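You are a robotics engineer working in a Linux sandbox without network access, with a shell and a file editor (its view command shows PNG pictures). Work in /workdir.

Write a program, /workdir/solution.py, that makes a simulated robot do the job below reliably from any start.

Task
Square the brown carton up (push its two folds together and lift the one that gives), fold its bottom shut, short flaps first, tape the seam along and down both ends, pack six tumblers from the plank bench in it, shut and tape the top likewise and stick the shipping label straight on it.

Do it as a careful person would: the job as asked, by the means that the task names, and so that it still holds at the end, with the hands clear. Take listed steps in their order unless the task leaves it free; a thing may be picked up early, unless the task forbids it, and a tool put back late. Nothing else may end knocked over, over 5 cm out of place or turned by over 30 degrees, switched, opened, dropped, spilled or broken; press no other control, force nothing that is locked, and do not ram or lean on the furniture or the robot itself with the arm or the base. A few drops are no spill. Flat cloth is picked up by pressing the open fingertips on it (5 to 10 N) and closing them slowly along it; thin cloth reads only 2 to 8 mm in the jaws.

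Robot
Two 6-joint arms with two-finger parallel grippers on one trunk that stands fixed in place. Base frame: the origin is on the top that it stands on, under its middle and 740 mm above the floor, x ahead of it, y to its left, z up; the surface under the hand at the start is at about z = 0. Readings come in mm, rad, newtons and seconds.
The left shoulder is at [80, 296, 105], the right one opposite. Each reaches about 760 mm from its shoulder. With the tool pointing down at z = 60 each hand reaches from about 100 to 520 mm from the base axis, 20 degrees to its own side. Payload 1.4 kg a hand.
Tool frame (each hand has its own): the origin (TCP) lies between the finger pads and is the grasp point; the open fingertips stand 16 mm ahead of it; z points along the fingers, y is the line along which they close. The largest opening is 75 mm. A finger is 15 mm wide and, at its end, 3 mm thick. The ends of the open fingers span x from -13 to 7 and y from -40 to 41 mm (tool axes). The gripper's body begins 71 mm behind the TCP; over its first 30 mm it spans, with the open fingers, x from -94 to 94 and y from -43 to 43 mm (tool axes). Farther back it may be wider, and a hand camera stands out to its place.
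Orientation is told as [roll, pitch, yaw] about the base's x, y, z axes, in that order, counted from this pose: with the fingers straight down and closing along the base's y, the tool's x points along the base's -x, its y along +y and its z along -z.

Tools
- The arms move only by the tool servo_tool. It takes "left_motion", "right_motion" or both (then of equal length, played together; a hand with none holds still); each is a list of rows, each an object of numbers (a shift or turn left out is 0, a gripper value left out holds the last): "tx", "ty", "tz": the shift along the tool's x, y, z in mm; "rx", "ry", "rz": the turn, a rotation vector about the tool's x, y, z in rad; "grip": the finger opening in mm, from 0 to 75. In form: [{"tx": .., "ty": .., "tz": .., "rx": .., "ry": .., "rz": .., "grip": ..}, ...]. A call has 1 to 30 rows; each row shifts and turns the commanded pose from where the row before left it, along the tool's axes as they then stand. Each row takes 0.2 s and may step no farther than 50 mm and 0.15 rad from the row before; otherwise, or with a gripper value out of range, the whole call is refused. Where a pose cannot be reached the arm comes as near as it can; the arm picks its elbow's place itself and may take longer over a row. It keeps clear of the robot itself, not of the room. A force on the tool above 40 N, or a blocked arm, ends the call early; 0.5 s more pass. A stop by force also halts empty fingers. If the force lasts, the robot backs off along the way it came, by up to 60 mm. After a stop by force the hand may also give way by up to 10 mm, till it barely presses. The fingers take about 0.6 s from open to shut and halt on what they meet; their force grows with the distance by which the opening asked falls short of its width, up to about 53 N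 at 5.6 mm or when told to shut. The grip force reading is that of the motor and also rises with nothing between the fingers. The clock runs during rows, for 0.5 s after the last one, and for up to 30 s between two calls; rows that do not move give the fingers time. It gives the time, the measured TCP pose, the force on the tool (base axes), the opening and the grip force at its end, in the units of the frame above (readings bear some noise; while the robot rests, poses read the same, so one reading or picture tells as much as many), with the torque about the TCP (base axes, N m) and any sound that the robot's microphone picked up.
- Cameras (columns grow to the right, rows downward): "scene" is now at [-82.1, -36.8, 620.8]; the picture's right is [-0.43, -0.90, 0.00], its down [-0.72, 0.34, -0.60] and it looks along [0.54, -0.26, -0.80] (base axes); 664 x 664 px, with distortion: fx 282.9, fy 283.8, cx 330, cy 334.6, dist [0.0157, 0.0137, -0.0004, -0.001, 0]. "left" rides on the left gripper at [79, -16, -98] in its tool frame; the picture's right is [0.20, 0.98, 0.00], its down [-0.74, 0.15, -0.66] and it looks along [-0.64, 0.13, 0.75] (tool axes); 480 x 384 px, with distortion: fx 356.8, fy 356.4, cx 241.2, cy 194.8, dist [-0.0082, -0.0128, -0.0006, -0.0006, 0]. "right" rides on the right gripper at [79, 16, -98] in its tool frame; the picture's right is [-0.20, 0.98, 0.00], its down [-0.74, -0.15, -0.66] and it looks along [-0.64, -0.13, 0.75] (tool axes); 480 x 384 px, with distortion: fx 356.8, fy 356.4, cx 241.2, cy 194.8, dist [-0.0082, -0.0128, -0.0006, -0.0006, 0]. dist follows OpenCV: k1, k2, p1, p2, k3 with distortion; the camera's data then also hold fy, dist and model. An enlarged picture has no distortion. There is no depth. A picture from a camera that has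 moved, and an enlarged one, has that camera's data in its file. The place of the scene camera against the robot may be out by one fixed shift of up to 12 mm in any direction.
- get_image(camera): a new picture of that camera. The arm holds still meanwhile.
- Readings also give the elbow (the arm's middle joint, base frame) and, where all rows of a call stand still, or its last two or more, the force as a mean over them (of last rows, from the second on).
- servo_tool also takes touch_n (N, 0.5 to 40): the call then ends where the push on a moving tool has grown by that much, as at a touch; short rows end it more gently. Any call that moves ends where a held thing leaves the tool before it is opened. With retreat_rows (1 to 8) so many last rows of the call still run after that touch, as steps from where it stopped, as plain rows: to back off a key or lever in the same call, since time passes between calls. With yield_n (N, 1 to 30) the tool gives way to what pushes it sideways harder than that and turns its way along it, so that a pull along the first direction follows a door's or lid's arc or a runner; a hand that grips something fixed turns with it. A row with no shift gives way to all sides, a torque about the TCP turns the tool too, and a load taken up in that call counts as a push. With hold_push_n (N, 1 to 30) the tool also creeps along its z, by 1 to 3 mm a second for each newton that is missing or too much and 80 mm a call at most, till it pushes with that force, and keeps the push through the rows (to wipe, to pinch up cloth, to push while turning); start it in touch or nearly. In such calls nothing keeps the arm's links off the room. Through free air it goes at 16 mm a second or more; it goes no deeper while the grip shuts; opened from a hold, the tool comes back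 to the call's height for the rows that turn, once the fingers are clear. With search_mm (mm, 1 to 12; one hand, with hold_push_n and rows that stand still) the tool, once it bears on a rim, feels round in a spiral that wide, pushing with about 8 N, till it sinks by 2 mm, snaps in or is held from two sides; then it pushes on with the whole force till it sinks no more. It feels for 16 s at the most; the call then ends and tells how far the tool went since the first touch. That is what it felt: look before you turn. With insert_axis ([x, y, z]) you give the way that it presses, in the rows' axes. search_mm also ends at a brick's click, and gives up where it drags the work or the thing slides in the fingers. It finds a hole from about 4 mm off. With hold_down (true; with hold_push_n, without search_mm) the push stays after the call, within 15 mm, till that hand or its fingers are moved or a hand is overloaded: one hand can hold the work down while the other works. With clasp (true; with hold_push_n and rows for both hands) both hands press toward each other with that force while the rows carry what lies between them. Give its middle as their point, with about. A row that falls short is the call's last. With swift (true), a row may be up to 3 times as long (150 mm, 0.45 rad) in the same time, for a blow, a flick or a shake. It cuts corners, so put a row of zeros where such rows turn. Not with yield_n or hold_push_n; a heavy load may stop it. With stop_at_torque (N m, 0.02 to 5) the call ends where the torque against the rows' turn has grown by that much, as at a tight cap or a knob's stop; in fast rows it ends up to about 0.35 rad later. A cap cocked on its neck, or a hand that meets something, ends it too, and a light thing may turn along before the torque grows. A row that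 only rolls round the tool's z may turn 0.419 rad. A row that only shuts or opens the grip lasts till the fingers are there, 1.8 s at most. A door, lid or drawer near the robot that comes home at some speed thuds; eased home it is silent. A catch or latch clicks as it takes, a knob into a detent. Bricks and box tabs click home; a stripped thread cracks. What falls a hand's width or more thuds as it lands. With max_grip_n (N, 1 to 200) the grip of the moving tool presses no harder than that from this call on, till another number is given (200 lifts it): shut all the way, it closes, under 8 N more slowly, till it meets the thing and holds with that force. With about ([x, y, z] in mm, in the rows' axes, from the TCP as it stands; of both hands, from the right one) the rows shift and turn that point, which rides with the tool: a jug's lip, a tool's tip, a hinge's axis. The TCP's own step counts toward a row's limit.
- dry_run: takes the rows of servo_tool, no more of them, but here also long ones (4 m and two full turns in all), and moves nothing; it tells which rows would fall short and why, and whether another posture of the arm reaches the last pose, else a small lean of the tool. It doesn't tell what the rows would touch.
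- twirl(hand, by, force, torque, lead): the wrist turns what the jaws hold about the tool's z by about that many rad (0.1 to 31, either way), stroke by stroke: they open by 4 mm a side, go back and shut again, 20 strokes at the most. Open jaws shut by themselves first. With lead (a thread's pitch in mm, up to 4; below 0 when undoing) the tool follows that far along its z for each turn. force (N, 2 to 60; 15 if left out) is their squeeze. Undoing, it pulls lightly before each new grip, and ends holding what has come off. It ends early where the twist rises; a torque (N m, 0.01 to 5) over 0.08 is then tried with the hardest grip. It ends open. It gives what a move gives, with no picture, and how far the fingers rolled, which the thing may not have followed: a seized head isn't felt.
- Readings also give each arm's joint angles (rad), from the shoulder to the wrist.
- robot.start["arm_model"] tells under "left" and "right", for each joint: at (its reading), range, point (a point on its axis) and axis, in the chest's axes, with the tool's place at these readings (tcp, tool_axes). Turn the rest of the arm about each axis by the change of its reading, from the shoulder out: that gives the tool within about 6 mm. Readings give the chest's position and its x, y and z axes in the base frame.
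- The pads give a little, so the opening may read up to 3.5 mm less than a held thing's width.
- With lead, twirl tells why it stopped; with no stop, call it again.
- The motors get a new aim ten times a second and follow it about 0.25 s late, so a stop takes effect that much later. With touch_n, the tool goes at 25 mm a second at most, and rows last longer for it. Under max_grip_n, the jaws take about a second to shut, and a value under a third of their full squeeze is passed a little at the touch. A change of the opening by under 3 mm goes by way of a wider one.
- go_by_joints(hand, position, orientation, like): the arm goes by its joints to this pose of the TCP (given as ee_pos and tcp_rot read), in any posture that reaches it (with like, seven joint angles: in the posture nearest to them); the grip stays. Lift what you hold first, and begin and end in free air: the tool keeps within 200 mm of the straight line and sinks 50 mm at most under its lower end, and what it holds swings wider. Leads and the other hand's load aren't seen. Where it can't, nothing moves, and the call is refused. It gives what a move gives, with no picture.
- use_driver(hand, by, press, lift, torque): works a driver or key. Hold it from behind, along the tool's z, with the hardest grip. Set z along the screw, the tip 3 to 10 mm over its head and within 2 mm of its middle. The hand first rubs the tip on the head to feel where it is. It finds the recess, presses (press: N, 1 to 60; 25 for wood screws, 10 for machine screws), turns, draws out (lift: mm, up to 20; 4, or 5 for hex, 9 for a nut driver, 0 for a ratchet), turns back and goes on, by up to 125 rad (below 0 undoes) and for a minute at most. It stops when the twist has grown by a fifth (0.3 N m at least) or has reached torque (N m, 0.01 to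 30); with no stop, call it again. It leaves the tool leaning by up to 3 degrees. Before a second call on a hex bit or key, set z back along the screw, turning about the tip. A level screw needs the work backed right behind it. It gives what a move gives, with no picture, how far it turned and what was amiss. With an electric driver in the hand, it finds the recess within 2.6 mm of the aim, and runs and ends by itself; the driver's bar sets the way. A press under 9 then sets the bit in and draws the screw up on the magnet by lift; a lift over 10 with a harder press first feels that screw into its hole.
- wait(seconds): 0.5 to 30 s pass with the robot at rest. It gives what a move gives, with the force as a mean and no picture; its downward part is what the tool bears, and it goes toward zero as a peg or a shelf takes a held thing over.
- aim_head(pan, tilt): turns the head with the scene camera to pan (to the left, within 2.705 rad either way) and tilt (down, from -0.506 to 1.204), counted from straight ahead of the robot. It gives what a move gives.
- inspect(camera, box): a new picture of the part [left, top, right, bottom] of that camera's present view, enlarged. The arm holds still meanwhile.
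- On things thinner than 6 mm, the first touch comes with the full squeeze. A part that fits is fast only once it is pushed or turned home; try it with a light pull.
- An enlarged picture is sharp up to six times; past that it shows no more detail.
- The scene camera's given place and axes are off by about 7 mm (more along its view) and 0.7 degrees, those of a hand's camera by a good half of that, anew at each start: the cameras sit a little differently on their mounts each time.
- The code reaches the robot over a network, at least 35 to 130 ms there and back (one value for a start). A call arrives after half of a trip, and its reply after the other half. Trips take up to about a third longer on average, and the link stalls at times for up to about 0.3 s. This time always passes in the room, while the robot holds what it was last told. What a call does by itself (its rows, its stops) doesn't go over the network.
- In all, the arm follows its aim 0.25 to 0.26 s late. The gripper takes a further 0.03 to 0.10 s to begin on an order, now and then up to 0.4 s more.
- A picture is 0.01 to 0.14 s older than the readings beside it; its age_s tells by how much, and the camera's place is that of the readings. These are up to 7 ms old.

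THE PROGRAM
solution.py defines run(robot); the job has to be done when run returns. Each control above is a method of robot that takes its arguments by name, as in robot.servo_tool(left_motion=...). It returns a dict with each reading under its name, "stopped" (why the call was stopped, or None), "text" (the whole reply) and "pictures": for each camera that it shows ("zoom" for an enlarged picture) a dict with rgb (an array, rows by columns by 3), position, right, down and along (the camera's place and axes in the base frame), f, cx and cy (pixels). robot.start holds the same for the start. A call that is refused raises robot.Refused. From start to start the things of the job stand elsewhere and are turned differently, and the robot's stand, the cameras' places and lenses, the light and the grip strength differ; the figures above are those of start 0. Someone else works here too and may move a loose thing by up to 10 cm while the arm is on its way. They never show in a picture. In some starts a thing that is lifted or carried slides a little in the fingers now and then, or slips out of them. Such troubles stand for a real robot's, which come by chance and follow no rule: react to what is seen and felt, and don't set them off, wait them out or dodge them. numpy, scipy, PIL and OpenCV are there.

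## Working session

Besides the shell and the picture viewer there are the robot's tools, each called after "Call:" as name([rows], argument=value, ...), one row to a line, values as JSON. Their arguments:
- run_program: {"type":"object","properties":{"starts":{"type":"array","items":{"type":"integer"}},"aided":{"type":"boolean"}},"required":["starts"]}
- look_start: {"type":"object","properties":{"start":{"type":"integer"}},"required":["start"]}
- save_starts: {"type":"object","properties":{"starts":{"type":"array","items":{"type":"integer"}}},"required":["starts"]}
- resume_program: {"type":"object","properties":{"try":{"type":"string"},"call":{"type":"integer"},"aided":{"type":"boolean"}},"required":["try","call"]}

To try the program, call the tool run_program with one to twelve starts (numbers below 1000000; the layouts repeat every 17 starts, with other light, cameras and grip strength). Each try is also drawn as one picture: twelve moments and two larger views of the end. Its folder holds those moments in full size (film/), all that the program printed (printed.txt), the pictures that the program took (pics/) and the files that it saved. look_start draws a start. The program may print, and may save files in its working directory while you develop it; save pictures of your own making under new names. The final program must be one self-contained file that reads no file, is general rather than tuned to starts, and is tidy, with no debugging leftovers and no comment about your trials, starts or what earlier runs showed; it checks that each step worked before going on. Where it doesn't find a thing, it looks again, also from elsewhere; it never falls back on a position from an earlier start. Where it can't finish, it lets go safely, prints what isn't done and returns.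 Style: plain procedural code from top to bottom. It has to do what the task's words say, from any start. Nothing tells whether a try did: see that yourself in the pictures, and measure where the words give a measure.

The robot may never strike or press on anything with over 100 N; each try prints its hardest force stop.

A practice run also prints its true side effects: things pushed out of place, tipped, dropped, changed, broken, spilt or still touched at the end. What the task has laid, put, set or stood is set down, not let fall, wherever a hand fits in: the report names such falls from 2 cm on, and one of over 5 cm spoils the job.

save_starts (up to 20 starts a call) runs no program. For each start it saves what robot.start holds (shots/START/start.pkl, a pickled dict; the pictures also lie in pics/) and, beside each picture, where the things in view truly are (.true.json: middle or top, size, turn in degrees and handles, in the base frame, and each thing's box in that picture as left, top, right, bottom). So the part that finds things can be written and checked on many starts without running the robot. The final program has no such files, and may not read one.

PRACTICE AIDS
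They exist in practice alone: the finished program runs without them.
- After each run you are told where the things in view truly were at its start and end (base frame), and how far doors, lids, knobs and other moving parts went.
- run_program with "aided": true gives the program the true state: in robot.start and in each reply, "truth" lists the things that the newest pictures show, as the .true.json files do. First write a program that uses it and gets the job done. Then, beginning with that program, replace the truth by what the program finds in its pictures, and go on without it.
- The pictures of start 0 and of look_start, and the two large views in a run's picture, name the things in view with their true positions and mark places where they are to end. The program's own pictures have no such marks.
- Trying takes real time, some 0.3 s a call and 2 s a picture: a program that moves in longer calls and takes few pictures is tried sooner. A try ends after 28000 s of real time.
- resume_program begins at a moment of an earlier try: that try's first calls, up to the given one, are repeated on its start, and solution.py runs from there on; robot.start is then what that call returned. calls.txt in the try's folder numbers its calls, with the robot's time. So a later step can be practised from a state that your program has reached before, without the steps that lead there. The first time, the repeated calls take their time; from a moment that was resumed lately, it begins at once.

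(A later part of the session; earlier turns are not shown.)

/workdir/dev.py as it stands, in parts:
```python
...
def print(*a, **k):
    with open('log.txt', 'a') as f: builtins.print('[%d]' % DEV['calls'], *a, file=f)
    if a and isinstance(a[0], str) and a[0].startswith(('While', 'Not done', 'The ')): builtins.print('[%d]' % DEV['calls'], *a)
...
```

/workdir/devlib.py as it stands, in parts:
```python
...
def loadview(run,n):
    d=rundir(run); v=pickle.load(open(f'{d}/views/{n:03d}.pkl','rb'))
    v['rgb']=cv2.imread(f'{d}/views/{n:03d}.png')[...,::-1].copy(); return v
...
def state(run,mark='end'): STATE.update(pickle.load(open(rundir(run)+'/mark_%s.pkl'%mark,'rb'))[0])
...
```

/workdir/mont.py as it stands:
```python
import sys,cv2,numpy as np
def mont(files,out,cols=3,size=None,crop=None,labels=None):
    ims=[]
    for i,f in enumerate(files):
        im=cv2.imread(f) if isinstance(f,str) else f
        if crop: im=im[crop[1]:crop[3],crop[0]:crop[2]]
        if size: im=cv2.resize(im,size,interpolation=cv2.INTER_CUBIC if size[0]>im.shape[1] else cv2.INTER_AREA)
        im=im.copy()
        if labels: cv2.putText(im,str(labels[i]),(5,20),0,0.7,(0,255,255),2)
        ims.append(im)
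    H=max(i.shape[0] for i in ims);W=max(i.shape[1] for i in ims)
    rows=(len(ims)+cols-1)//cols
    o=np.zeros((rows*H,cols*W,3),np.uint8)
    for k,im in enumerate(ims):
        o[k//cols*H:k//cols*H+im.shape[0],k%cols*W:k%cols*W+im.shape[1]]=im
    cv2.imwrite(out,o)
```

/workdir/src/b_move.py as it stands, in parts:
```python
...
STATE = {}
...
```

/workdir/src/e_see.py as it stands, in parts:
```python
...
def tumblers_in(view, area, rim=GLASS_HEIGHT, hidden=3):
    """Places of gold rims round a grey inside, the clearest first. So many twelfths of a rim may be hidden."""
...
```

```bash
cd /workdir; cat > t.py <<'E'
from devlib import *
state('063_start4','trouble2')
ims=[]
for n in range(170,185):
    try: v=loadview('063_start4',n)
    except Exception: continue
    f=tumblers_in(v,(300,560,-200,220))
    print(n,np.round(f).tolist())
    if n in (172,173,174,175): ims.append(v['rgb'][...,::-1])
cv2.imwrite('v/a.png',np.hstack(ims[:2]))
print(STATE['tumblers'])
E
python3 t.py
```

```text
172 []
173 [[403.0, -38.0], [460.0, 118.0], [361.0, 160.0]]
174 [[459.0, 118.0], [362.0, 160.0]]
175 [[420.0, -141.0], [497.0, -97.0], [403.0, -38.0]]
176 [[421.0, -141.0], [497.0, -97.0], [403.0, -38.0]]
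177 []
178 []
179 []
180 []
181 []
182 []
183 []
184 []
{'tumbler 3': array([ 421.16, -140.8 ,    0.  ]), 'tumbler 4': array([403.94, -37.33,   0.  ]), 'tumbler 5': array([376.6,  62. ,   0. ]), 'tumbler 0': array([498.79, -99.79,   0.  ]), 'tumbler 2': array([361.09, 160.25,   0.  ]), 'tumbler 1': array([459.76, 119.68,   0.  ])}
```

View /workdir/v/a.png

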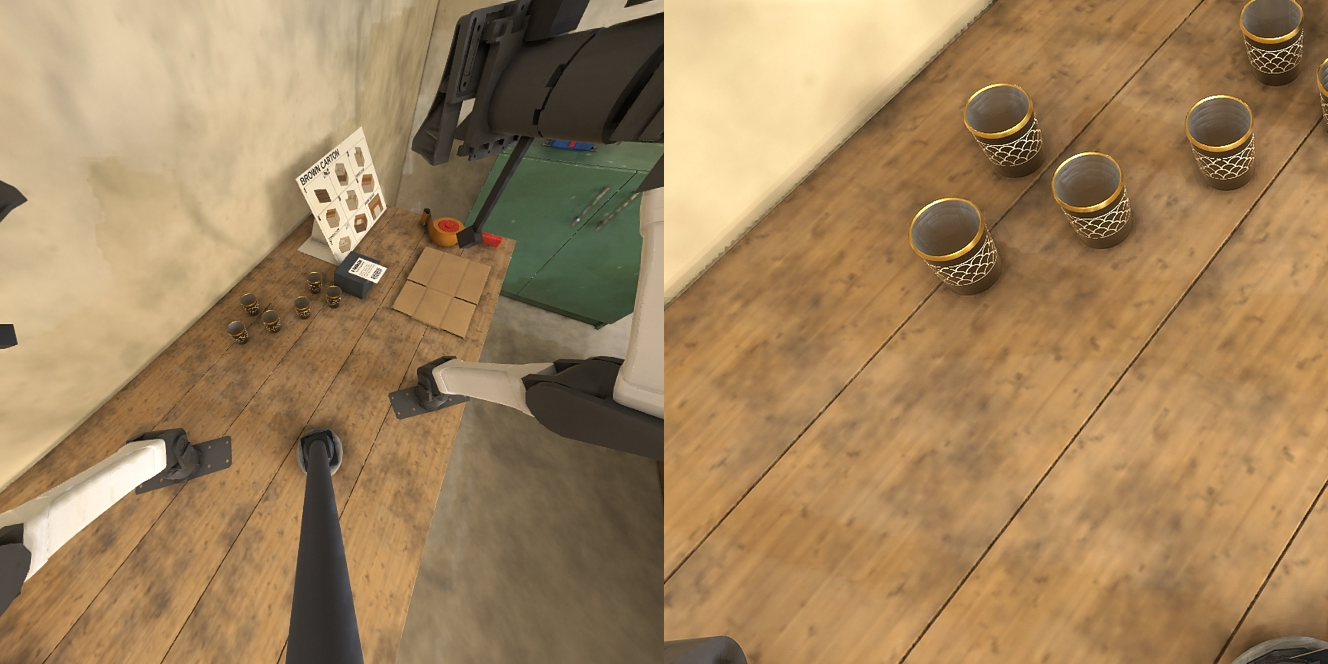

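```bash
cd /workdir; ls; wc -l src/*.py; cat e.py
```

```text
__pycache__
b
build.py
calib0.py
calib1.py
cam.py
dd
dev.py
dev_old.py
devlib.py
dry.py
dry_old.py
e.py
kin.py
layouts.pkl
mont.py
mot.py
o
pickcal.py
pics
plan.py
runs
sheet.py
shots
solution.py
src
src_old
start0
sub.py
t.py
t2.py
v
woods.pkl
   151 src/a_kin.py
   222 src/b_move.py
   179 src/b_room.py
   110 src/c_cam.py
    90 src/d_cal.py
   319 src/e_see.py
    70 src/e_see2.py
   175 src/f_look.py
   141 src/g_shift.py
   169 src/h_tumbler.py
   156 src/i_turn.py
   109 src/j_flaps.py
   205 src/k_tape.py
   113 src/l_label.py
   264 src/z_job.py
  2473 total
def experiment(robot):
    DEV['halt']=2; job()
```

```bash
cd /workdir; cat src/e_see.py
```

```text
# ---------------------------------------------------------------- finding things

GLASS_RADIUS, GLASS_HEIGHT = 24.5, 58.0
LABEL_HEIGHT, FLAT_TOP = 75.0, 11.0


def tones(view):
    """Lightness, warmth (1 on the bench, near 0 on what is grey) and redness beyond the bench's, for each pixel."""
    if 'tones' not in view:
        r, g, b = np.log(cv2.GaussianBlur(view['rgb'].astype(np.float32), (0, 0), 0.7) + 10).transpose(2, 0, 1)
        warmth, redness = STATE['bench hue'][view['name']]
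        view['tones'] = np.dstack([(r + g + b) / 3, 1 + (r - b - warmth) / 0.58, r - g - redness]).astype(np.float32)
    return view['tones']


def bench_hue(views):
    """The bench's own tint in one camera."""
    grid = level_grid(60, 400, -250, 250, 8)
    r, g, b = np.log(np.vstack([values[inside] for values, inside in (sample(view, grid) for view in views)]) + 10.0).T
    wood = r - b > np.quantile(r - b, 0.3)
    return float(np.median((r - b)[wood])), float(np.median((r - g)[wood]))


def seen_from_above(view, area, cell, z):
    """A grid on a level plane over the area (x0, x1, y0, y1), the picture's three tones on it, and what it shows of it."""
    grid = level_grid(*area, cell, z)
    values, inside = sample(view, grid, tones(view))
    return grid, *np.ascontiguousarray(values.transpose(2, 0, 1)), inside


def patch(x0, x1, y0, y1, cell=2.0):
    return level_grid(x0, x1, y0, y1, cell).reshape(-1, 3)


def disc(inner, outer, centre=(0, 0, 0)):
    points = patch(-outer, outer, -outer, outer, 1.0)
    radii = np.linalg.norm(points, axis=1)
    return points[(radii >= inner) & (radii <= outer)] + centre


def mean_under(image, points, cell, yaw=0.0):
    """For each place of a top view, the image's mean under these points when they are turned by yaw and laid there."""
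    at = np.rint(-(points @ rz(yaw).T)[:, :2] / cell).astype(int)
    half = np.abs(at).max()
    kernel = np.zeros((2 * half + 1, 2 * half + 1), np.float32)
    np.add.at(kernel, (at[:, 0] + half, at[:, 1] + half), 1 / len(points))
    return cv2.filter2D(image.astype(np.float32), -1, kernel, borderType=cv2.BORDER_CONSTANT)


def peaks(score, count, apart_cells):
    score, found = score.copy(), []
    for _ in range(count):
        row, column = np.unravel_index(score.argmax(), score.shape)
        found.append((row, column))
        cv2.circle(score, (int(column), int(row)), int(apart_cells), -9, -1)
    return found


def match_shape(grid, parts, step, count):
    """The likeliest poses of a flat shape, with their scores. Its parts are pairs of a top view and points on it."""
    cell, yaws = grid[0, 0, 0] - grid[1, 0, 0], np.radians(np.arange(-180, 180, step))
    scores = np.array([sum(mean_under(image, points, cell, yaw) for image, points in parts) for yaw in yaws])
    best, turn = scores.max(0), yaws[scores.argmax(0)]
    return [(best[at], pose(grid[at], rz(turn[at]))) for at in peaks(best, count, 40 / cell)]


def corners(frame, *spans):
    return apply(frame, list(itertools.product(*spans)))


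def tumblers_in(view, area, rim=GLASS_HEIGHT, hidden=3):
    """Places of gold rims round a grey inside, the clearest first. So many twelfths of a rim may be hidden."""
    x0, x1, y0, y1 = area
    grid, light, warmth, _, inside = seen_from_above(view, (x0 - 30, x1 + 30, y0 - 30, y1 + 30), 1.0, rim)
    gold = np.where(inside, np.minimum(warmth, 1.3) + 0.5 * light, 0)
    ring, within = disc(22, 24), disc(15, 19)
    contrast = np.sort([mean_under(gold, ring[ring @ rz(a)[:, 0] > 22], 1) - mean_under(gold, within[
        within @ rz(a)[:, 0] > 0.96 * np.linalg.norm(within, axis=1)], 1) for a in np.arange(12) * np.pi / 6], axis=0)
    score = np.minimum(contrast[hidden:hidden + 4], 1).mean(0) * (mean_under((warmth < 0.75) & inside, disc(0, 18), 1) > 0.55)
    found = []
    for at in peaks(score, 6, 35):
        if score[at] > 0.55:
            near = np.maximum(score - 0.8 * score[at], 0) * (np.linalg.norm(grid - grid[at], axis=2) < 5)
            found.append(np.tensordot(near, grid[..., :2], 2) / near.sum())
    return found


# ---------------------------------------------------------------- fitting edges

def pieces_of(lines, length=20.0):
    """Straight lines cut into short pieces: an array of their end points."""
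    pieces = []
    for a, b in np.asarray(lines, float):
        cuts = np.linspace(a, b, 1 + max(1, round(np.linalg.norm(b - a) / length)))
        pieces += zip(cuts, cuts[1:])
    return np.array(pieces)


def loop(points):
    return list(zip(points, np.roll(points, -1, 0)))


def rectangle(x0, x1, y0, y1, z):
    return np.array([(x0, y0, z), (x1, y0, z), (x1, y1, z), (x0, y1, z)], float)


def card_colour(view):
    """Where the picture shows card, tape or wood, well away from the robot and whatever else is grey."""
    if 'card' not in view:
        light, warmth, _ = tones(view).transpose(2, 0, 1)
        grey = cv2.morphologyEx((warmth < 0.55).astype(np.uint8), cv2.MORPH_OPEN, np.ones((7, 7), np.uint8))
        view['card'] = 1 - cv2.dilate(grey, np.ones((9, 9), np.uint8))
    return view['card']


def edge_profiles(view, pieces, reach, blur, on_card):
    """For each piece, how much of an edge runs beside it at each half millimetre to either side (0 to 1), where the
    picture can tell, and the step in pixels across it."""
    ends = project(view, pieces)
    along = ends[:, 1] - ends[:, 0]
    scale = 0.5 * view['K'][0, 0] / np.linalg.norm(pieces.mean(1) - view['T'][:3, 3], axis=1)
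    across = along[:, ::-1] * [1, -1] * (scale / (np.linalg.norm(along, axis=1) + 1e-6))[:, None]
    offsets = np.arange(-2 * reach, 2 * reach + 1)
    uv = (ends[:, None, None, 0] + np.linspace(0.1, 0.9, 7)[:, None, None] * along[:, None, None]
          + offsets[:, None] * across[:, None, None]).astype(np.float32).reshape(-1, len(offsets), 2)
    usable = card_colour(view) if on_card else np.ones(view['rgb'].shape[:2], np.uint8)
    usable = cv2.remap(usable, uv, None, cv2.INTER_NEAREST).reshape(len(pieces), 7, -1).min(1)
    values = cv2.remap(tones(view), uv, None, cv2.INTER_LINEAR, borderMode=cv2.BORDER_REPLICATE)
    slope = gaussian_filter1d(values.reshape(len(pieces), 7, -1, 3), 2 * blur, axis=2, order=1) * 5 * blur
    strength = np.linalg.norm(np.median(slope, 1) * [1, 0.5, 0], axis=2)
    return usable * strength ** 2 / (strength ** 2 + 0.07 ** 2), usable, across


def fit_edges(view, pieces_at, frame, reach=25, turn=0.16, on_card=True):
    """Slides and turns a thing on the bench till its edges lie on the picture's. pieces_at gives the edges in sight for
    a pose. Gives the pose and the share of them that the picture bears out."""
    for span, swing_by, blur in ((reach, turn, 1.6), (5, 0, 1.0), (2.5, 0, 0.7)):
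        best = (-1, None)
        shifts = np.linspace(-span, span, 2 * max(7, round(span / 1.6)) + 1)
        tries = np.stack(np.meshgrid(shifts, shifts, np.linspace(-1, 1, 9) * min(0.04, span / 150)), -1).reshape(-1, 3)
        for yaw in np.arange(-round(swing_by / 0.08), round(swing_by / 0.08) + 1) * 0.08:
            start = frame @ pose(R=rz(yaw))
            pieces = pieces_at(start)
            width = int(1.5 * span + 12)
            profiles, _, across = edge_profiles(view, pieces, width, blur, on_card)
            middle = pieces.mean(1)
            moves = [X, Y, np.cross(Z, middle - start[:3, 3]) / 100]
            gains = np.array([((project(view, middle + d) - project(view, middle)) * across).sum(1) for d in moves])
            places = 2 * width + (tries * [1, 1, 100]) @ (gains / (across ** 2).sum(1))
            low = np.clip(places.astype(int), 0, 4 * width - 1)
            share, index = np.clip(places - low, 0, 1), np.arange(len(pieces))
            scores = (profiles[index, low] * (1 - share) + profiles[index, low + 1] * share).mean(1)
            dx, dy, twist = tries[scores.argmax()]
            best = max(best, (scores.max(), shifted(start @ pose(R=rz(twist)), (dx, dy, 0))), key=lambda option: option[0])
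        frame = best[1]
    return frame, edge_support(view, pieces_at(frame), on_card)


def edge_support(view, pieces, on_card=True):
    """The share of these edges, as far as the picture can tell, that it shows within 2 mm."""
    profiles, usable, _ = edge_profiles(view, pieces, 6, 0.8, on_card)
    return profiles[:, 8:17].max(1).sum() / max(usable[:, 8:17].max(1).sum(), 0.35 * len(pieces))


# ---------------------------------------------------------------- the things on the bench

WHOLE_BENCH = (-120, 900, -1000, 600)
FLAT_EDGES = pieces_of([((x, s * 48, FLAT_TOP), (x, s * 112, FLAT_TOP)) for s in (1, -1) for x in (-169, -33, -27.5, 167)]
                       + [((x, -44, 9), (x, 44, 9)) for x in (-172, 171)]
                       + [((a, s * y, FLAT_TOP), (b, s * y, FLAT_TOP)) for s in (1, -1)
                          for a, b, y in ((-166, -35, 112.5), (-25, 165, 116))])
ROLLER, ROLL, ROLL_RADIUS, HANDLE_HEIGHT = vec(231, -34, 0), vec(125, 26.5, 0), 54.0, 29.0
LEAFLET_UP = vec(0.5, 0, 0.866)


def flat_carton_guesses(view):
    """The flat carton shows as a smooth brown sheet with two dark slots. Its x runs from the short panel to the long."""
    grid, light, warmth, _, inside = seen_from_above(view, WHOLE_BENCH, 3.0, FLAT_TOP)
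    brown = inside & (np.abs(warmth - 1) < 0.3)
    slots = np.minimum(cv2.morphologyEx(light, cv2.MORPH_BLACKHAT, np.ones((5, 5), np.uint8)), 0.35) / 0.35
    rough = np.abs(cv2.GaussianBlur(light, (0, 0), 1.2) - cv2.GaussianBlur(light, (0, 0), 4))
    smooth = np.where(brown, 1 - np.minimum(rough / 0.03, 1), 0)
    return match_shape(grid * [1, 1, 0], [
        (cv2.dilate(slots * inside, np.ones((2, 2))), np.vstack([patch(-31, -29, 50, 110), patch(-31, -29, -110, -50)])),
        (2 * smooth, np.vstack([patch(-160, -45, -105, 105, 4), patch(-15, 160, -105, 105, 4)]))], 4, 3)


def label_guesses(view):
    """The label shows white on the dark feeder. Its x runs into the feeder."""
    grid, light, warmth, _, inside = seen_from_above(view, WHOLE_BENCH, 4.0, LABEL_HEIGHT)
    level = np.median(light[inside & (np.abs(warmth - 1) < 0.15)])
    white, dark = (inside & (warmth < 0.6) & (s * (light - level) > 0.15) for s in (1, -1))
    around = np.vstack([patch(58, 86, -54, 54), patch(-20, 58, 44, 56), patch(-20, 58, -56, -44)])
    return match_shape(grid, [(white, patch(-46, 46, -34, 34)), (dark, around)], 8, 2)


def red_parts(view):
    return tones(view)[..., 2] > 0.55


def gun_guesses(view):
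    """The gun shows by its red handle and hub."""
    grid, _, _, redness, inside = seen_from_above(view, WHOLE_BENCH, 4.0, HANDLE_HEIGHT)
    red = inside & (redness > 0.55)
    hub = sample(view, grid + 25 * Z, tones(view))[0][..., 2] > 0.55
    return match_shape(grid, [(red, patch(-60, 50, -12, 12)), (hub & inside, disc(0, 36, ROLL))], 6, 2)


def fit_label(view, frame):
    """The white rectangle that lies in the frame's plane, near its origin: its pose and its size."""
    grid = level_grid(-85, 85, -75, 75, 0.5)
    values, inside = sample(view, apply(frame, grid), tones(view))
    light, grey = values[..., 0], inside & (values[..., 1] < 0.65)
    middle = grey & (np.abs(grid[..., :2]) < 30).all(-1)
    if middle.sum() < 4000:
        return frame, np.zeros(2)
    white = (grey & (light > np.quantile(light[middle], 0.8) - 0.35)).astype(np.uint8)
    white = cv2.morphologyEx(cv2.morphologyEx(white, cv2.MORPH_CLOSE, np.ones((23, 23))), cv2.MORPH_OPEN, np.ones((25, 25)))
    shapes = cv2.findContours(white, cv2.RETR_EXTERNAL, cv2.CHAIN_APPROX_NONE)[0]
    if not shapes:
        return frame, np.zeros(2)
    columns, rows = max(shapes, key=cv2.contourArea)[:, 0].T
    rim = grid[rows, columns]

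    def misfit(x):
        return (np.abs((rim - (*x[:2], 0)) @ rz(x[2] / 50))[:, :2] - x[3:]).max(1)

    x = min((least_squares(misfit, np.r_[rim.mean(0)[:2], turn, 50, 38], loss='cauchy', f_scale=0.7) for turn in (-15, 0, 15)),
            key=lambda result: result.cost).x
    return frame @ pose((*x[:2], 0), rz(x[2] / 50)), 2 * x[3:]


def ring_of(radius, centre, count=24):
    return np.array([centre + radius * rz(a)[:, 0] for a in np.arange(count) * 2 * np.pi / count])


def fit_outline(view, mask, outline, spread):
    """Finds the numbers for which outline(numbers), points in space, runs along the mask's border; spread is their
    usual size. Gives them and the share of the points that fit."""
    mask = mask.astype(np.uint8)
    depth = cv2.distanceTransform(mask, cv2.DIST_L2, 5) - cv2.distanceTransform(1 - mask, cv2.DIST_L2, 5)

    def misfit(x):
        points = outline(x * spread)
        uv = project(view, points)
        values = map_coordinates(depth, uv.T[::-1], order=1, mode='nearest')
        values = values * np.linalg.norm(points - view['T'][:3, 3], axis=1) / view['K'][0, 0]
        return np.r_[np.where(((uv > 0) & (uv < mask.shape[::-1])).all(1), values, 2.5), x]

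    x = np.zeros(len(spread))
    for scale in (10, 3, 1):
        x = least_squares(misfit, x, loss='cauchy', f_scale=scale, diff_step=None, max_nfev=30).x
    return x * spread, np.mean(np.abs(misfit(x)[:-len(x)]) < 2)


def gun_outline(view, gun):
    """The rim of the red hub and the handle's sides and end, as the camera sees them."""
    sight = apply(inverse(gun), view['T'][:3, 3])
    normal = unit(np.cross(X, sight))
    side = np.sign(normal) * [0, 5, 10] + 6 * normal
    return apply(gun, np.vstack([ring_of(38, ROLL + 25 * np.sign(sight[2]) * Z)]
                                + [u * X + s * side for u in range(-52, 45, 8) for s in (1, -1)]
                                + [(-64, w, 13 * np.sign(sight[0] + 64)) for w in (-5, 0, 5)]))


def fit_gun(view, gun):
    """The pose of the gun where it lies, counted from the middle of its handle, and how well it fits."""
    def moved(x):
        return gun @ pose(ROLL + (*x[:2], 0), rz(x[2])) @ pose(-ROLL)

    x, share = fit_outline(view, red_parts(view), lambda x: gun_outline(view, moved(x)), vec(30, 30, 0.3))
    return moved(x), share


def find_leaflet(view):
    """The leaflet shows as a leaning white board with three rows of three drawings. Gives a score and the pose of its
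    lower edge, x to its back."""
    light = cv2.GaussianBlur(tones(view)[..., 0], (0, 0), 1.0)
    cells = np.array(list(itertools.product((50, 137, 225), (-139, -4, 132))))
    around = np.array([(0, 0), (15, 0), (-15, 0), (0, 15), (0, -15), (0, 58), (0, -58), (-30, 50), (30, -50)])
    points = (cells[:, None] + around).reshape(-1, 2) @ np.array([LEAFLET_UP, Y])
    best = (-1, pose((650, -150, 0), rz(0.25)))
    for span, step, yaws in ((500, 12, np.arange(-1.2, 1.2, 0.1)), (24, 3, np.arange(-0.16, 0.17, 0.02))):
        start = best[1]
        places = start[:3, 3] + level_grid(-span, span, -span, span, step).reshape(-1, 1, 3)
        for yaw in yaw_of(start) + yaws:
            values, inside = (a.reshape(-1, 9, 9) for a in sample(view, places + points @ rz(yaw).T, light))
            scores = (np.clip(values[..., 5:].min(2) - values[..., :5].mean(2), -0.3, 0.4) * inside.all(2)).mean(1)
            best = max(best, (scores.max(), pose(places[scores.argmax(), 0], rz(yaw))), key=lambda option: option[0])
    face = pieces_of(loop([v * LEAFLET_UP + u * Y for v, u in ((2, 210), (2, -210), (306, -210), (306, 210))]), 40)
    return best[0], fit_edges(view, lambda T: apply(T, face), best[1], 12, 0, False)[0]


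def find_wall(view):
    """The foot of the wall behind the bench: the line with wood before it and none beyond. Its x points into the wall."""
    wood = (np.abs(tones(view)[..., 1] - 1) < 0.2).astype(np.float32)
    best = (-1, None)
    for yaw in np.radians(np.arange(-20, 75, 1.5)):
        grid = level_grid(300, 1000, -250, 450, 5)
        values, inside = sample(view, grid @ rz(yaw).T, wood)
        share = (values * inside).sum(1) / (inside.sum(1) + 10)
        step = np.convolve(share, np.r_[np.ones(4), -np.ones(4)] / 4, 'valid')
        best = max(best, (step.max(), pose(rz(yaw) @ X * grid[step.argmax() + 4, 0, 0], rz(yaw))), key=lambda option: option[0])
    return best


def free_wood(view):
    """For each place on the bench, how far it is to the bench's edge or to anything that isn't wood or card."""
    grid, _, warmth, _, inside = seen_from_above(view, WHOLE_BENCH, 5.0, 0)
    wood = cv2.medianBlur((inside & (np.abs(warmth - 1) < 0.3)).astype(np.uint8), 3)
    return grid, 5 * cv2.distanceTransform(wood, cv2.DIST_L2, 5)


def tape_shares(view, points):
    """1 where the picture shows the orange of the tape at these points, else 0."""
    values, inside = sample(view, points, tones(view))
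    return (inside & (values[..., 1] > 1.5)).astype(float)
```

```bash
cd /workdir; cat src/a_kin.py src/b_move.py
```

```text
import itertools

import numpy as np
import cv2
from scipy.ndimage import gaussian_filter1d, map_coordinates
from scipy.optimize import least_squares
from scipy.spatial.distance import cdist
from scipy.spatial.transform import Rotation

# ---------------------------------------------------------------- geometry

SIDE = {'left': 1, 'right': -1}
OTHER = {'left': 'right', 'right': 'left'}
TOOL_DOWN = np.diag([-1.0, 1.0, -1.0])
Q_LOW = np.array([-2.583, -1.536, 0.035, -1.536, 0.035, -2.059])
Q_HIGH = np.array([3.019, 2.059, 3.054, 1.536, 3.107, 2.059])
UPPER_ARM, FOREARM, FOREARM_BEND, WRIST, HAND, CRANK = 264.0, 252.2, 0.2402, 74.0, 166.3, 44.0
X, Y, Z = np.eye(3)
TIP = np.array([3.0, 0.0, 16.0])


def vec(*values):
    return np.array(values, float)


def unit(v):
    return np.asarray(v, float) / np.linalg.norm(v)


def wrap(angle):
    return (angle + np.pi) % (2 * np.pi) - np.pi


def rx(a):
    c, s = np.cos(a), np.sin(a)
    return np.array([[1, 0, 0], [0, c, -s], [0, s, c]])


def ry(a):
    c, s = np.cos(a), np.sin(a)
    return np.array([[c, 0, s], [0, 1, 0], [-s, 0, c]])


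def rz(a):
    c, s = np.cos(a), np.sin(a)
    return np.array([[c, -s, 0], [s, c, 0], [0, 0, 1]])


def turn_matrix(rotvec):
    return cv2.Rodrigues(np.asarray(rotvec, float))[0]


def turn_vector(R):
    return Rotation.from_matrix(R).as_rotvec()


def pose(position=(0, 0, 0), R=None):
    T = np.eye(4)
    T[:3, 3] = position
    if R is not None:
        T[:3, :3] = R
    return T


def place(x, y, degrees):
    return pose((x, y, 0), rz(np.radians(degrees)))


def yaw_of(T):
    return np.arctan2(T[1, 0], T[0, 0])


def inverse(T):
    return pose(-T[:3, :3].T @ T[:3, 3], T[:3, :3].T)


def apply(T, points):
    return np.asarray(points, float) @ T[:3, :3].T + T[:3, 3]


def shifted(T, by):
    return pose(T[:3, 3] + by, T[:3, :3])


def tool_axes(along, closing):
    """Tool orientation from the fingers' direction and their closing line."""
    z = unit(along)
    y = unit(closing - np.dot(closing, z) * z)
    return np.column_stack([np.cross(y, z), y, z])


def leaning(azimuth, tilt):
    """Fingers that point down and, by tilt, toward the azimuth; their closing line stays level."""
    return rz(azimuth) @ ry(-tilt) @ TOOL_DOWN


def fingers_at(tip, R, point=TIP):
    return pose(np.asarray(tip, float) - R @ point, R)


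def on_wall(spot, inward, twist, lean):
    """Both fingertips on an upright wall, their line twisted from level and the hand leaning over it."""
    closing = turn_matrix(twist) @ np.cross(Z, inward)
    return fingers_at(spot, tool_axes(np.cos(lean) * inward + np.sin(lean) * np.cross(closing, inward), closing))


def arm_chain(hand, q):
    """Tool pose and the shoulder, elbow, two wrist points and the wrist motor's end for joint angles q."""
    s = -SIDE[hand]
    swing = rz(s * q[0])
    shoulder = vec(60, 300 * SIDE[hand], 105.1) + 20 * swing[:, 0]
    elbow = shoulder + UPPER_ARM * swing @ ry(q[1])[:, 2]
    knuckle = elbow + FOREARM * swing @ ry(q[1] + q[2] - FOREARM_BEND)[:, 2]
    B = swing @ ry(q[1] + q[2] + q[3])
    wrist = knuckle + WRIST * B[:, 2]
    R = B @ rx(s * (q[4] - np.pi / 2)) @ rz(s * q[5])
    return pose(wrist + R @ [CRANK, 0, HAND], R), np.array([shoulder, elbow, knuckle, wrist, wrist - 72 * B[:, 0]])


def fk(hand, q):
    return arm_chain(hand, q)[0]


def ik(hand, T):
    """Joint angles for a tool pose, and their least distance from a limit (below 0: out of reach)."""
    s = -SIDE[hand]
    w = T[:3, 3] - T[:3, :3] @ [CRANK, 0, HAND] - [60, 300 * SIDE[hand], 105.1]
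    swing = np.arctan2(w[1], w[0])
    M = rz(-swing) @ T[:3, :3]
    side, pitch = -np.arcsin(np.clip(M[1, 2], -1, 1)), np.arctan2(M[0, 2], M[2, 2])
    N = (ry(pitch) @ rx(side)).T @ M
    u, v = np.hypot(w[0], w[1]) - 20 - WRIST * np.sin(pitch), w[2] - WRIST * np.cos(pitch)
    c = (u * u + v * v - UPPER_ARM ** 2 - FOREARM ** 2) / (2 * UPPER_ARM * FOREARM)
    bend = np.arccos(np.clip(c, -1, 1))
    q2 = np.arctan2(u, v) - np.arctan2(FOREARM * np.sin(bend), UPPER_ARM + FOREARM * np.cos(bend))
    q3 = bend + FOREARM_BEND
    q = vec(s * swing, q2, q3, wrap(pitch - q2 - q3), np.pi / 2 + s * side, s * np.arctan2(N[1, 0], N[0, 0]))
    return q, min((q - Q_LOW).min(), (Q_HIGH - q).min(), 4 * (1 - c))


def gravity_load(hand, q):
    """Rough torque (N m) that the arm's own weight puts on each joint."""
    T, (shoulder, elbow, knuckle, wrist, _) = arm_chain(hand, q)
    places = np.array([(shoulder + elbow) / 2, (elbow + knuckle) / 2, (knuckle + wrist) / 2, wrist,
                       wrist + T[:3, :3] @ [5, 0, 80]])
    weights = 9.81e-3 * vec(1.2, 1.0, 0.45, 0.4, 0.7)
    swing = rz(-SIDE[hand] * q[0])
    load = np.zeros(6)
    for joint, first, point in ((1, 0, shoulder), (2, 1, elbow), (3, 2, knuckle)):
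        load[joint] = weights[first:] @ ((places[first:] - point) @ swing[:, 0])
    return load


# ---------------------------------------------------------------- moving

STATE = {}
STIFFNESS = vec(80, 80, 80, 10.5, 10.5, 10.5)


class Trouble(Exception):
    """A step of the job could not be done."""


def begin(robot):
    STATE.update(robot=robot, reading=robot.start, scene_fix=np.eye(4),
                 sag=np.zeros(6), load={h: (0, None) for h in SIDE},
                 offset={h: np.zeros(6) for h in SIDE}, shift={h: np.zeros(3) for h in SIDE},
                 mount={h: np.eye(4) for h in SIDE}, solids={}, astray=set(), tumblers={}, holding={}, packed=[], held={h: np.zeros((0, 3)) for h in SIDE})
    STATE['command'] = {h: read_pose(h) for h in SIDE}


def read_joints(hand, reading=None):
    return np.delete((reading or STATE['reading'])[hand + '_joint angles'], 2)


def read_pose(hand, reading=None):
    reading = reading or STATE['reading']
    R = Rotation.from_euler('xyz', reading[hand + '_tcp_rot']).as_matrix() @ TOOL_DOWN
    return pose(reading[hand + '_ee_pos'], R)


def joint_error(hand, q):
    return STATE['offset'][hand] + STATE['sag'] * gravity_load(hand, q)


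def to_true(hand, T):
    """Where the tool truly is when it reads T."""
    q = ik(hand, T)[0]
    return true_pose(hand, q + joint_error(hand, q))


def true_pose(hand, q):
    return shifted(fk(hand, q), STATE['shift'][hand])


def true_joints(hand, T):
    return ik(hand, shifted(T, -STATE['shift'][hand]))[0]


def motor_joints(hand, T):
    q = true_joints(hand, T)
    return q - joint_error(hand, q - joint_error(hand, q)) + load_lead(hand, q)


def load_lead(hand, q):
    """How far the motors' aims must lead for the joints to bear what the hand carries."""
    weight, centre = STATE['load'][hand]
    return 1e-3 * weight * jacobian(hand, q, centre)[2] / STIFFNESS if weight else np.zeros(6)


def where(hand):
    return to_true(hand, read_pose(hand))


def aim(hand):
    told = ik(hand, STATE['command'][hand])[0]
    q = told + joint_error(hand, told)
    for _ in range(3):
        read = told - load_lead(hand, q)
        q = read + joint_error(hand, read)
    return true_pose(hand, q)


def jacobian(hand, q, point):
    """How a point of the tool shifts (mm) and how the tool turns for each joint."""
    T = fk(hand, q)
    others = [fk(hand, q + 1e-4 * step) for step in np.eye(6)]
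    return np.array([np.r_[apply(U, point) - apply(T, point), turn_vector(U[:3, :3] @ T[:3, :3].T)]
                     for U in others]).T / 1e-4


def pushing(hand, T, push, point=TIP):
    """The pose to ask for so that the soft arm, held at T, pushes with that force (N) at a point of the tool."""
    q, offset = true_joints(hand, T), STATE['offset'][hand]
    q = q + 1e-3 * jacobian(hand, q, point)[:3].T @ np.asarray(push, float) / STIFFNESS
    allowed = np.clip(q, Q_LOW + np.maximum(offset, 0) + 0.01, Q_HIGH + np.minimum(offset, 0) - 0.01)
    return true_pose(hand, allowed if np.abs(allowed - q).max() < 0.1 else q)


def tip_in(frame, hand, point=TIP):
    return apply(inverse(frame) @ where(hand), point)


def gap(hand):
    return STATE['reading'][hand + '_finger_gap']


def reach_margin(hand, T):
    q, margin = ik(hand, shifted(T, -STATE['shift'][hand]))
    q = q - STATE['offset'][hand]
    return min(margin, (q - Q_LOW).min(), (Q_HIGH - q).min())


def apart(A, B):
    """Distance (mm) and angle (rad) between two poses."""
    cosine = (np.trace(A[:3, :3].T @ B[:3, :3]) - 1) / 2
    return np.linalg.norm(A[:3, 3] - B[:3, 3]), np.arccos(np.clip(cosine, -1, 1))


def between(A, B, share):
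    turn = turn_vector(A[:3, :3].T @ B[:3, :3])
    return pose(A[:3, 3] + share * (B[:3, 3] - A[:3, 3]), A[:3, :3] @ turn_matrix(share * turn))


def play(paths, grips=None, **options):
    """Runs the hands through equally long lists of true poses, a row each. Tells whether it ended at a touch."""
    count = len(next(iter(paths.values())))
    for first in range(0, count, 30):
        motions = {}
        for hand, path in paths.items():
            rows = []
            for T in path[first:first + 30]:
                goal = fk(hand, motor_joints(hand, T))
                step = inverse(STATE['command'][hand]) @ goal
                row = dict(zip(('tx', 'ty', 'tz', 'rx', 'ry', 'rz'),
                               map(float, [*step[:3, 3], *turn_vector(step[:3, :3])])))
                if grips and hand in grips:
                    row['grip'] = float(grips[hand])
                rows.append(row)
                STATE['command'][hand] = goal
            motions[hand + '_motion'] = rows
        reading = STATE['reading'] = STATE['robot'].servo_tool(**motions, **options)
        if 'out of reach' in reading['text'] or reading['stopped']:
            print('   STOP', [l[:150] for l in reading['text'].split('\n') if ('stopped' in l and 'as was asked' not in l) or 'out of reach' in l])  # DEV
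            STATE['astray'] |= set(paths)
        if reading['stopped']:
            for hand in paths:
                STATE['command'][hand] = read_pose(hand)
            if 'touch_n' in options:
                return True
            raise Trouble('a move ended early: %s' % reading['stopped'])
    return False


def realign(hand):
    """After a move that ended early, gives the arm its aim anew as a whole pose. Needs free air."""
    if hand in STATE['astray']:
        T = STATE['command'][hand]
        angles = Rotation.from_matrix(T[:3, :3] @ TOOL_DOWN).as_euler('xyz')
        try:
            STATE['reading'] = STATE['robot'].go_by_joints(
                hand=hand, position=T[:3, 3].tolist(), orientation=angles.tolist(),
                like=np.insert(ik(hand, T)[0], 2, 0).tolist())
            STATE['astray'].discard(hand)
        except STATE['robot'].Refused as refusal:
            print('the %s arm keeps its aim: %s' % (hand, refusal))


def move(step=30.0, turn=0.11, grips=None, options=None, **goals):
    """Straight lines through true poses; lists for two hands are passed point by point together."""
    goals = {h: g if isinstance(g, list) else [g] for h, g in goals.items()}
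    last = {h: aim(h) for h in goals}
    paths = {h: [] for h in goals}
    for k in range(max(map(len, goals.values()))):
        ends = {h: g[min(k, len(g) - 1)] for h, g in goals.items()}
        spans = np.array([apart(last[h], ends[h]) for h in goals])
        count = max(1, int(np.ceil((spans / [step, turn]).max() - 1e-6)))
        for h in goals:
            paths[h] += [between(last[h], ends[h], (i + 1) / count) for i in range(count)]
        last = ends
    for h, path in paths.items():
        if min(reach_margin(h, T) for T in path) < 0:
            raise Trouble('the %s hand cannot reach along its way' % h)
    return play(paths, grips, **(options or {}))


def steer(hand, T, push=(0, 0, 0), lead=(0, 0, 0), within=5.0, rounds=2, axes=(1, 1, 1), step=10.0):
    """Brings the fingertips to a pose against what resists, aiming beyond it by what they fall short along the axes.
    Gives that lead, to be kept for the next stretch."""
    for _ in range(rounds):
        move(step=step, **{hand: shifted(pushing(hand, T, push), lead)})
        short = (apply(T, TIP) - apply(where(hand), TIP)) * axes
        if np.linalg.norm(short) < within:
            break
        lead = np.clip(lead + short, -25, 25)
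    return lead


def feel_down(hand, T, point=TIP):
    """Sets a point of the hand lightly on what it is meant to touch at T, and gives the height there."""
    move(step=5, **{hand: [shifted(T, 10 * Z), pushing(hand, shifted(T, -6 * Z), -3.5 * Z, point)]})
    return apply(where(hand), point)[2]


def pause(seconds):
    STATE['reading'] = STATE['robot'].wait(seconds=seconds)


def bear_down(hand, T, push):
    """Presses on what lies under the fingertips at T."""
    steer(hand, T, -push * Z, rounds=3, within=3, axes=(1, 1, 0))


def joint_path(hand, waypoints, step=42.0):
    path = []
    for qa, qb in zip(waypoints, waypoints[1:]):
        probes = [true_pose(hand, qa + (qb - qa) * k / 8) for k in range(9)]
        spans = np.array([apart(A, B) for A, B in zip(probes, probes[1:])])
        count = max(1, int(np.ceil(8 * (spans / [step, step / 320]).max())))
        path += [true_pose(hand, qa + (qb - qa) * (k + 1) / count) for k in range(count)]
    return path


def swing(grips=None, **goals):
    """Moves by the joints to true joint angles."""
    paths = {h: joint_path(h, [true_joints(h, aim(h)), np.asarray(q, float)]) for h, q in goals.items()}
    count = max(map(len, paths.values()))
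    return play({h: p + p[-1:] * (count - len(p)) for h, p in paths.items()}, grips)


def set_grip(hand, opening, **options):
    play({hand: [aim(hand)]}, {hand: opening}, **options)
    return gap(hand)
```

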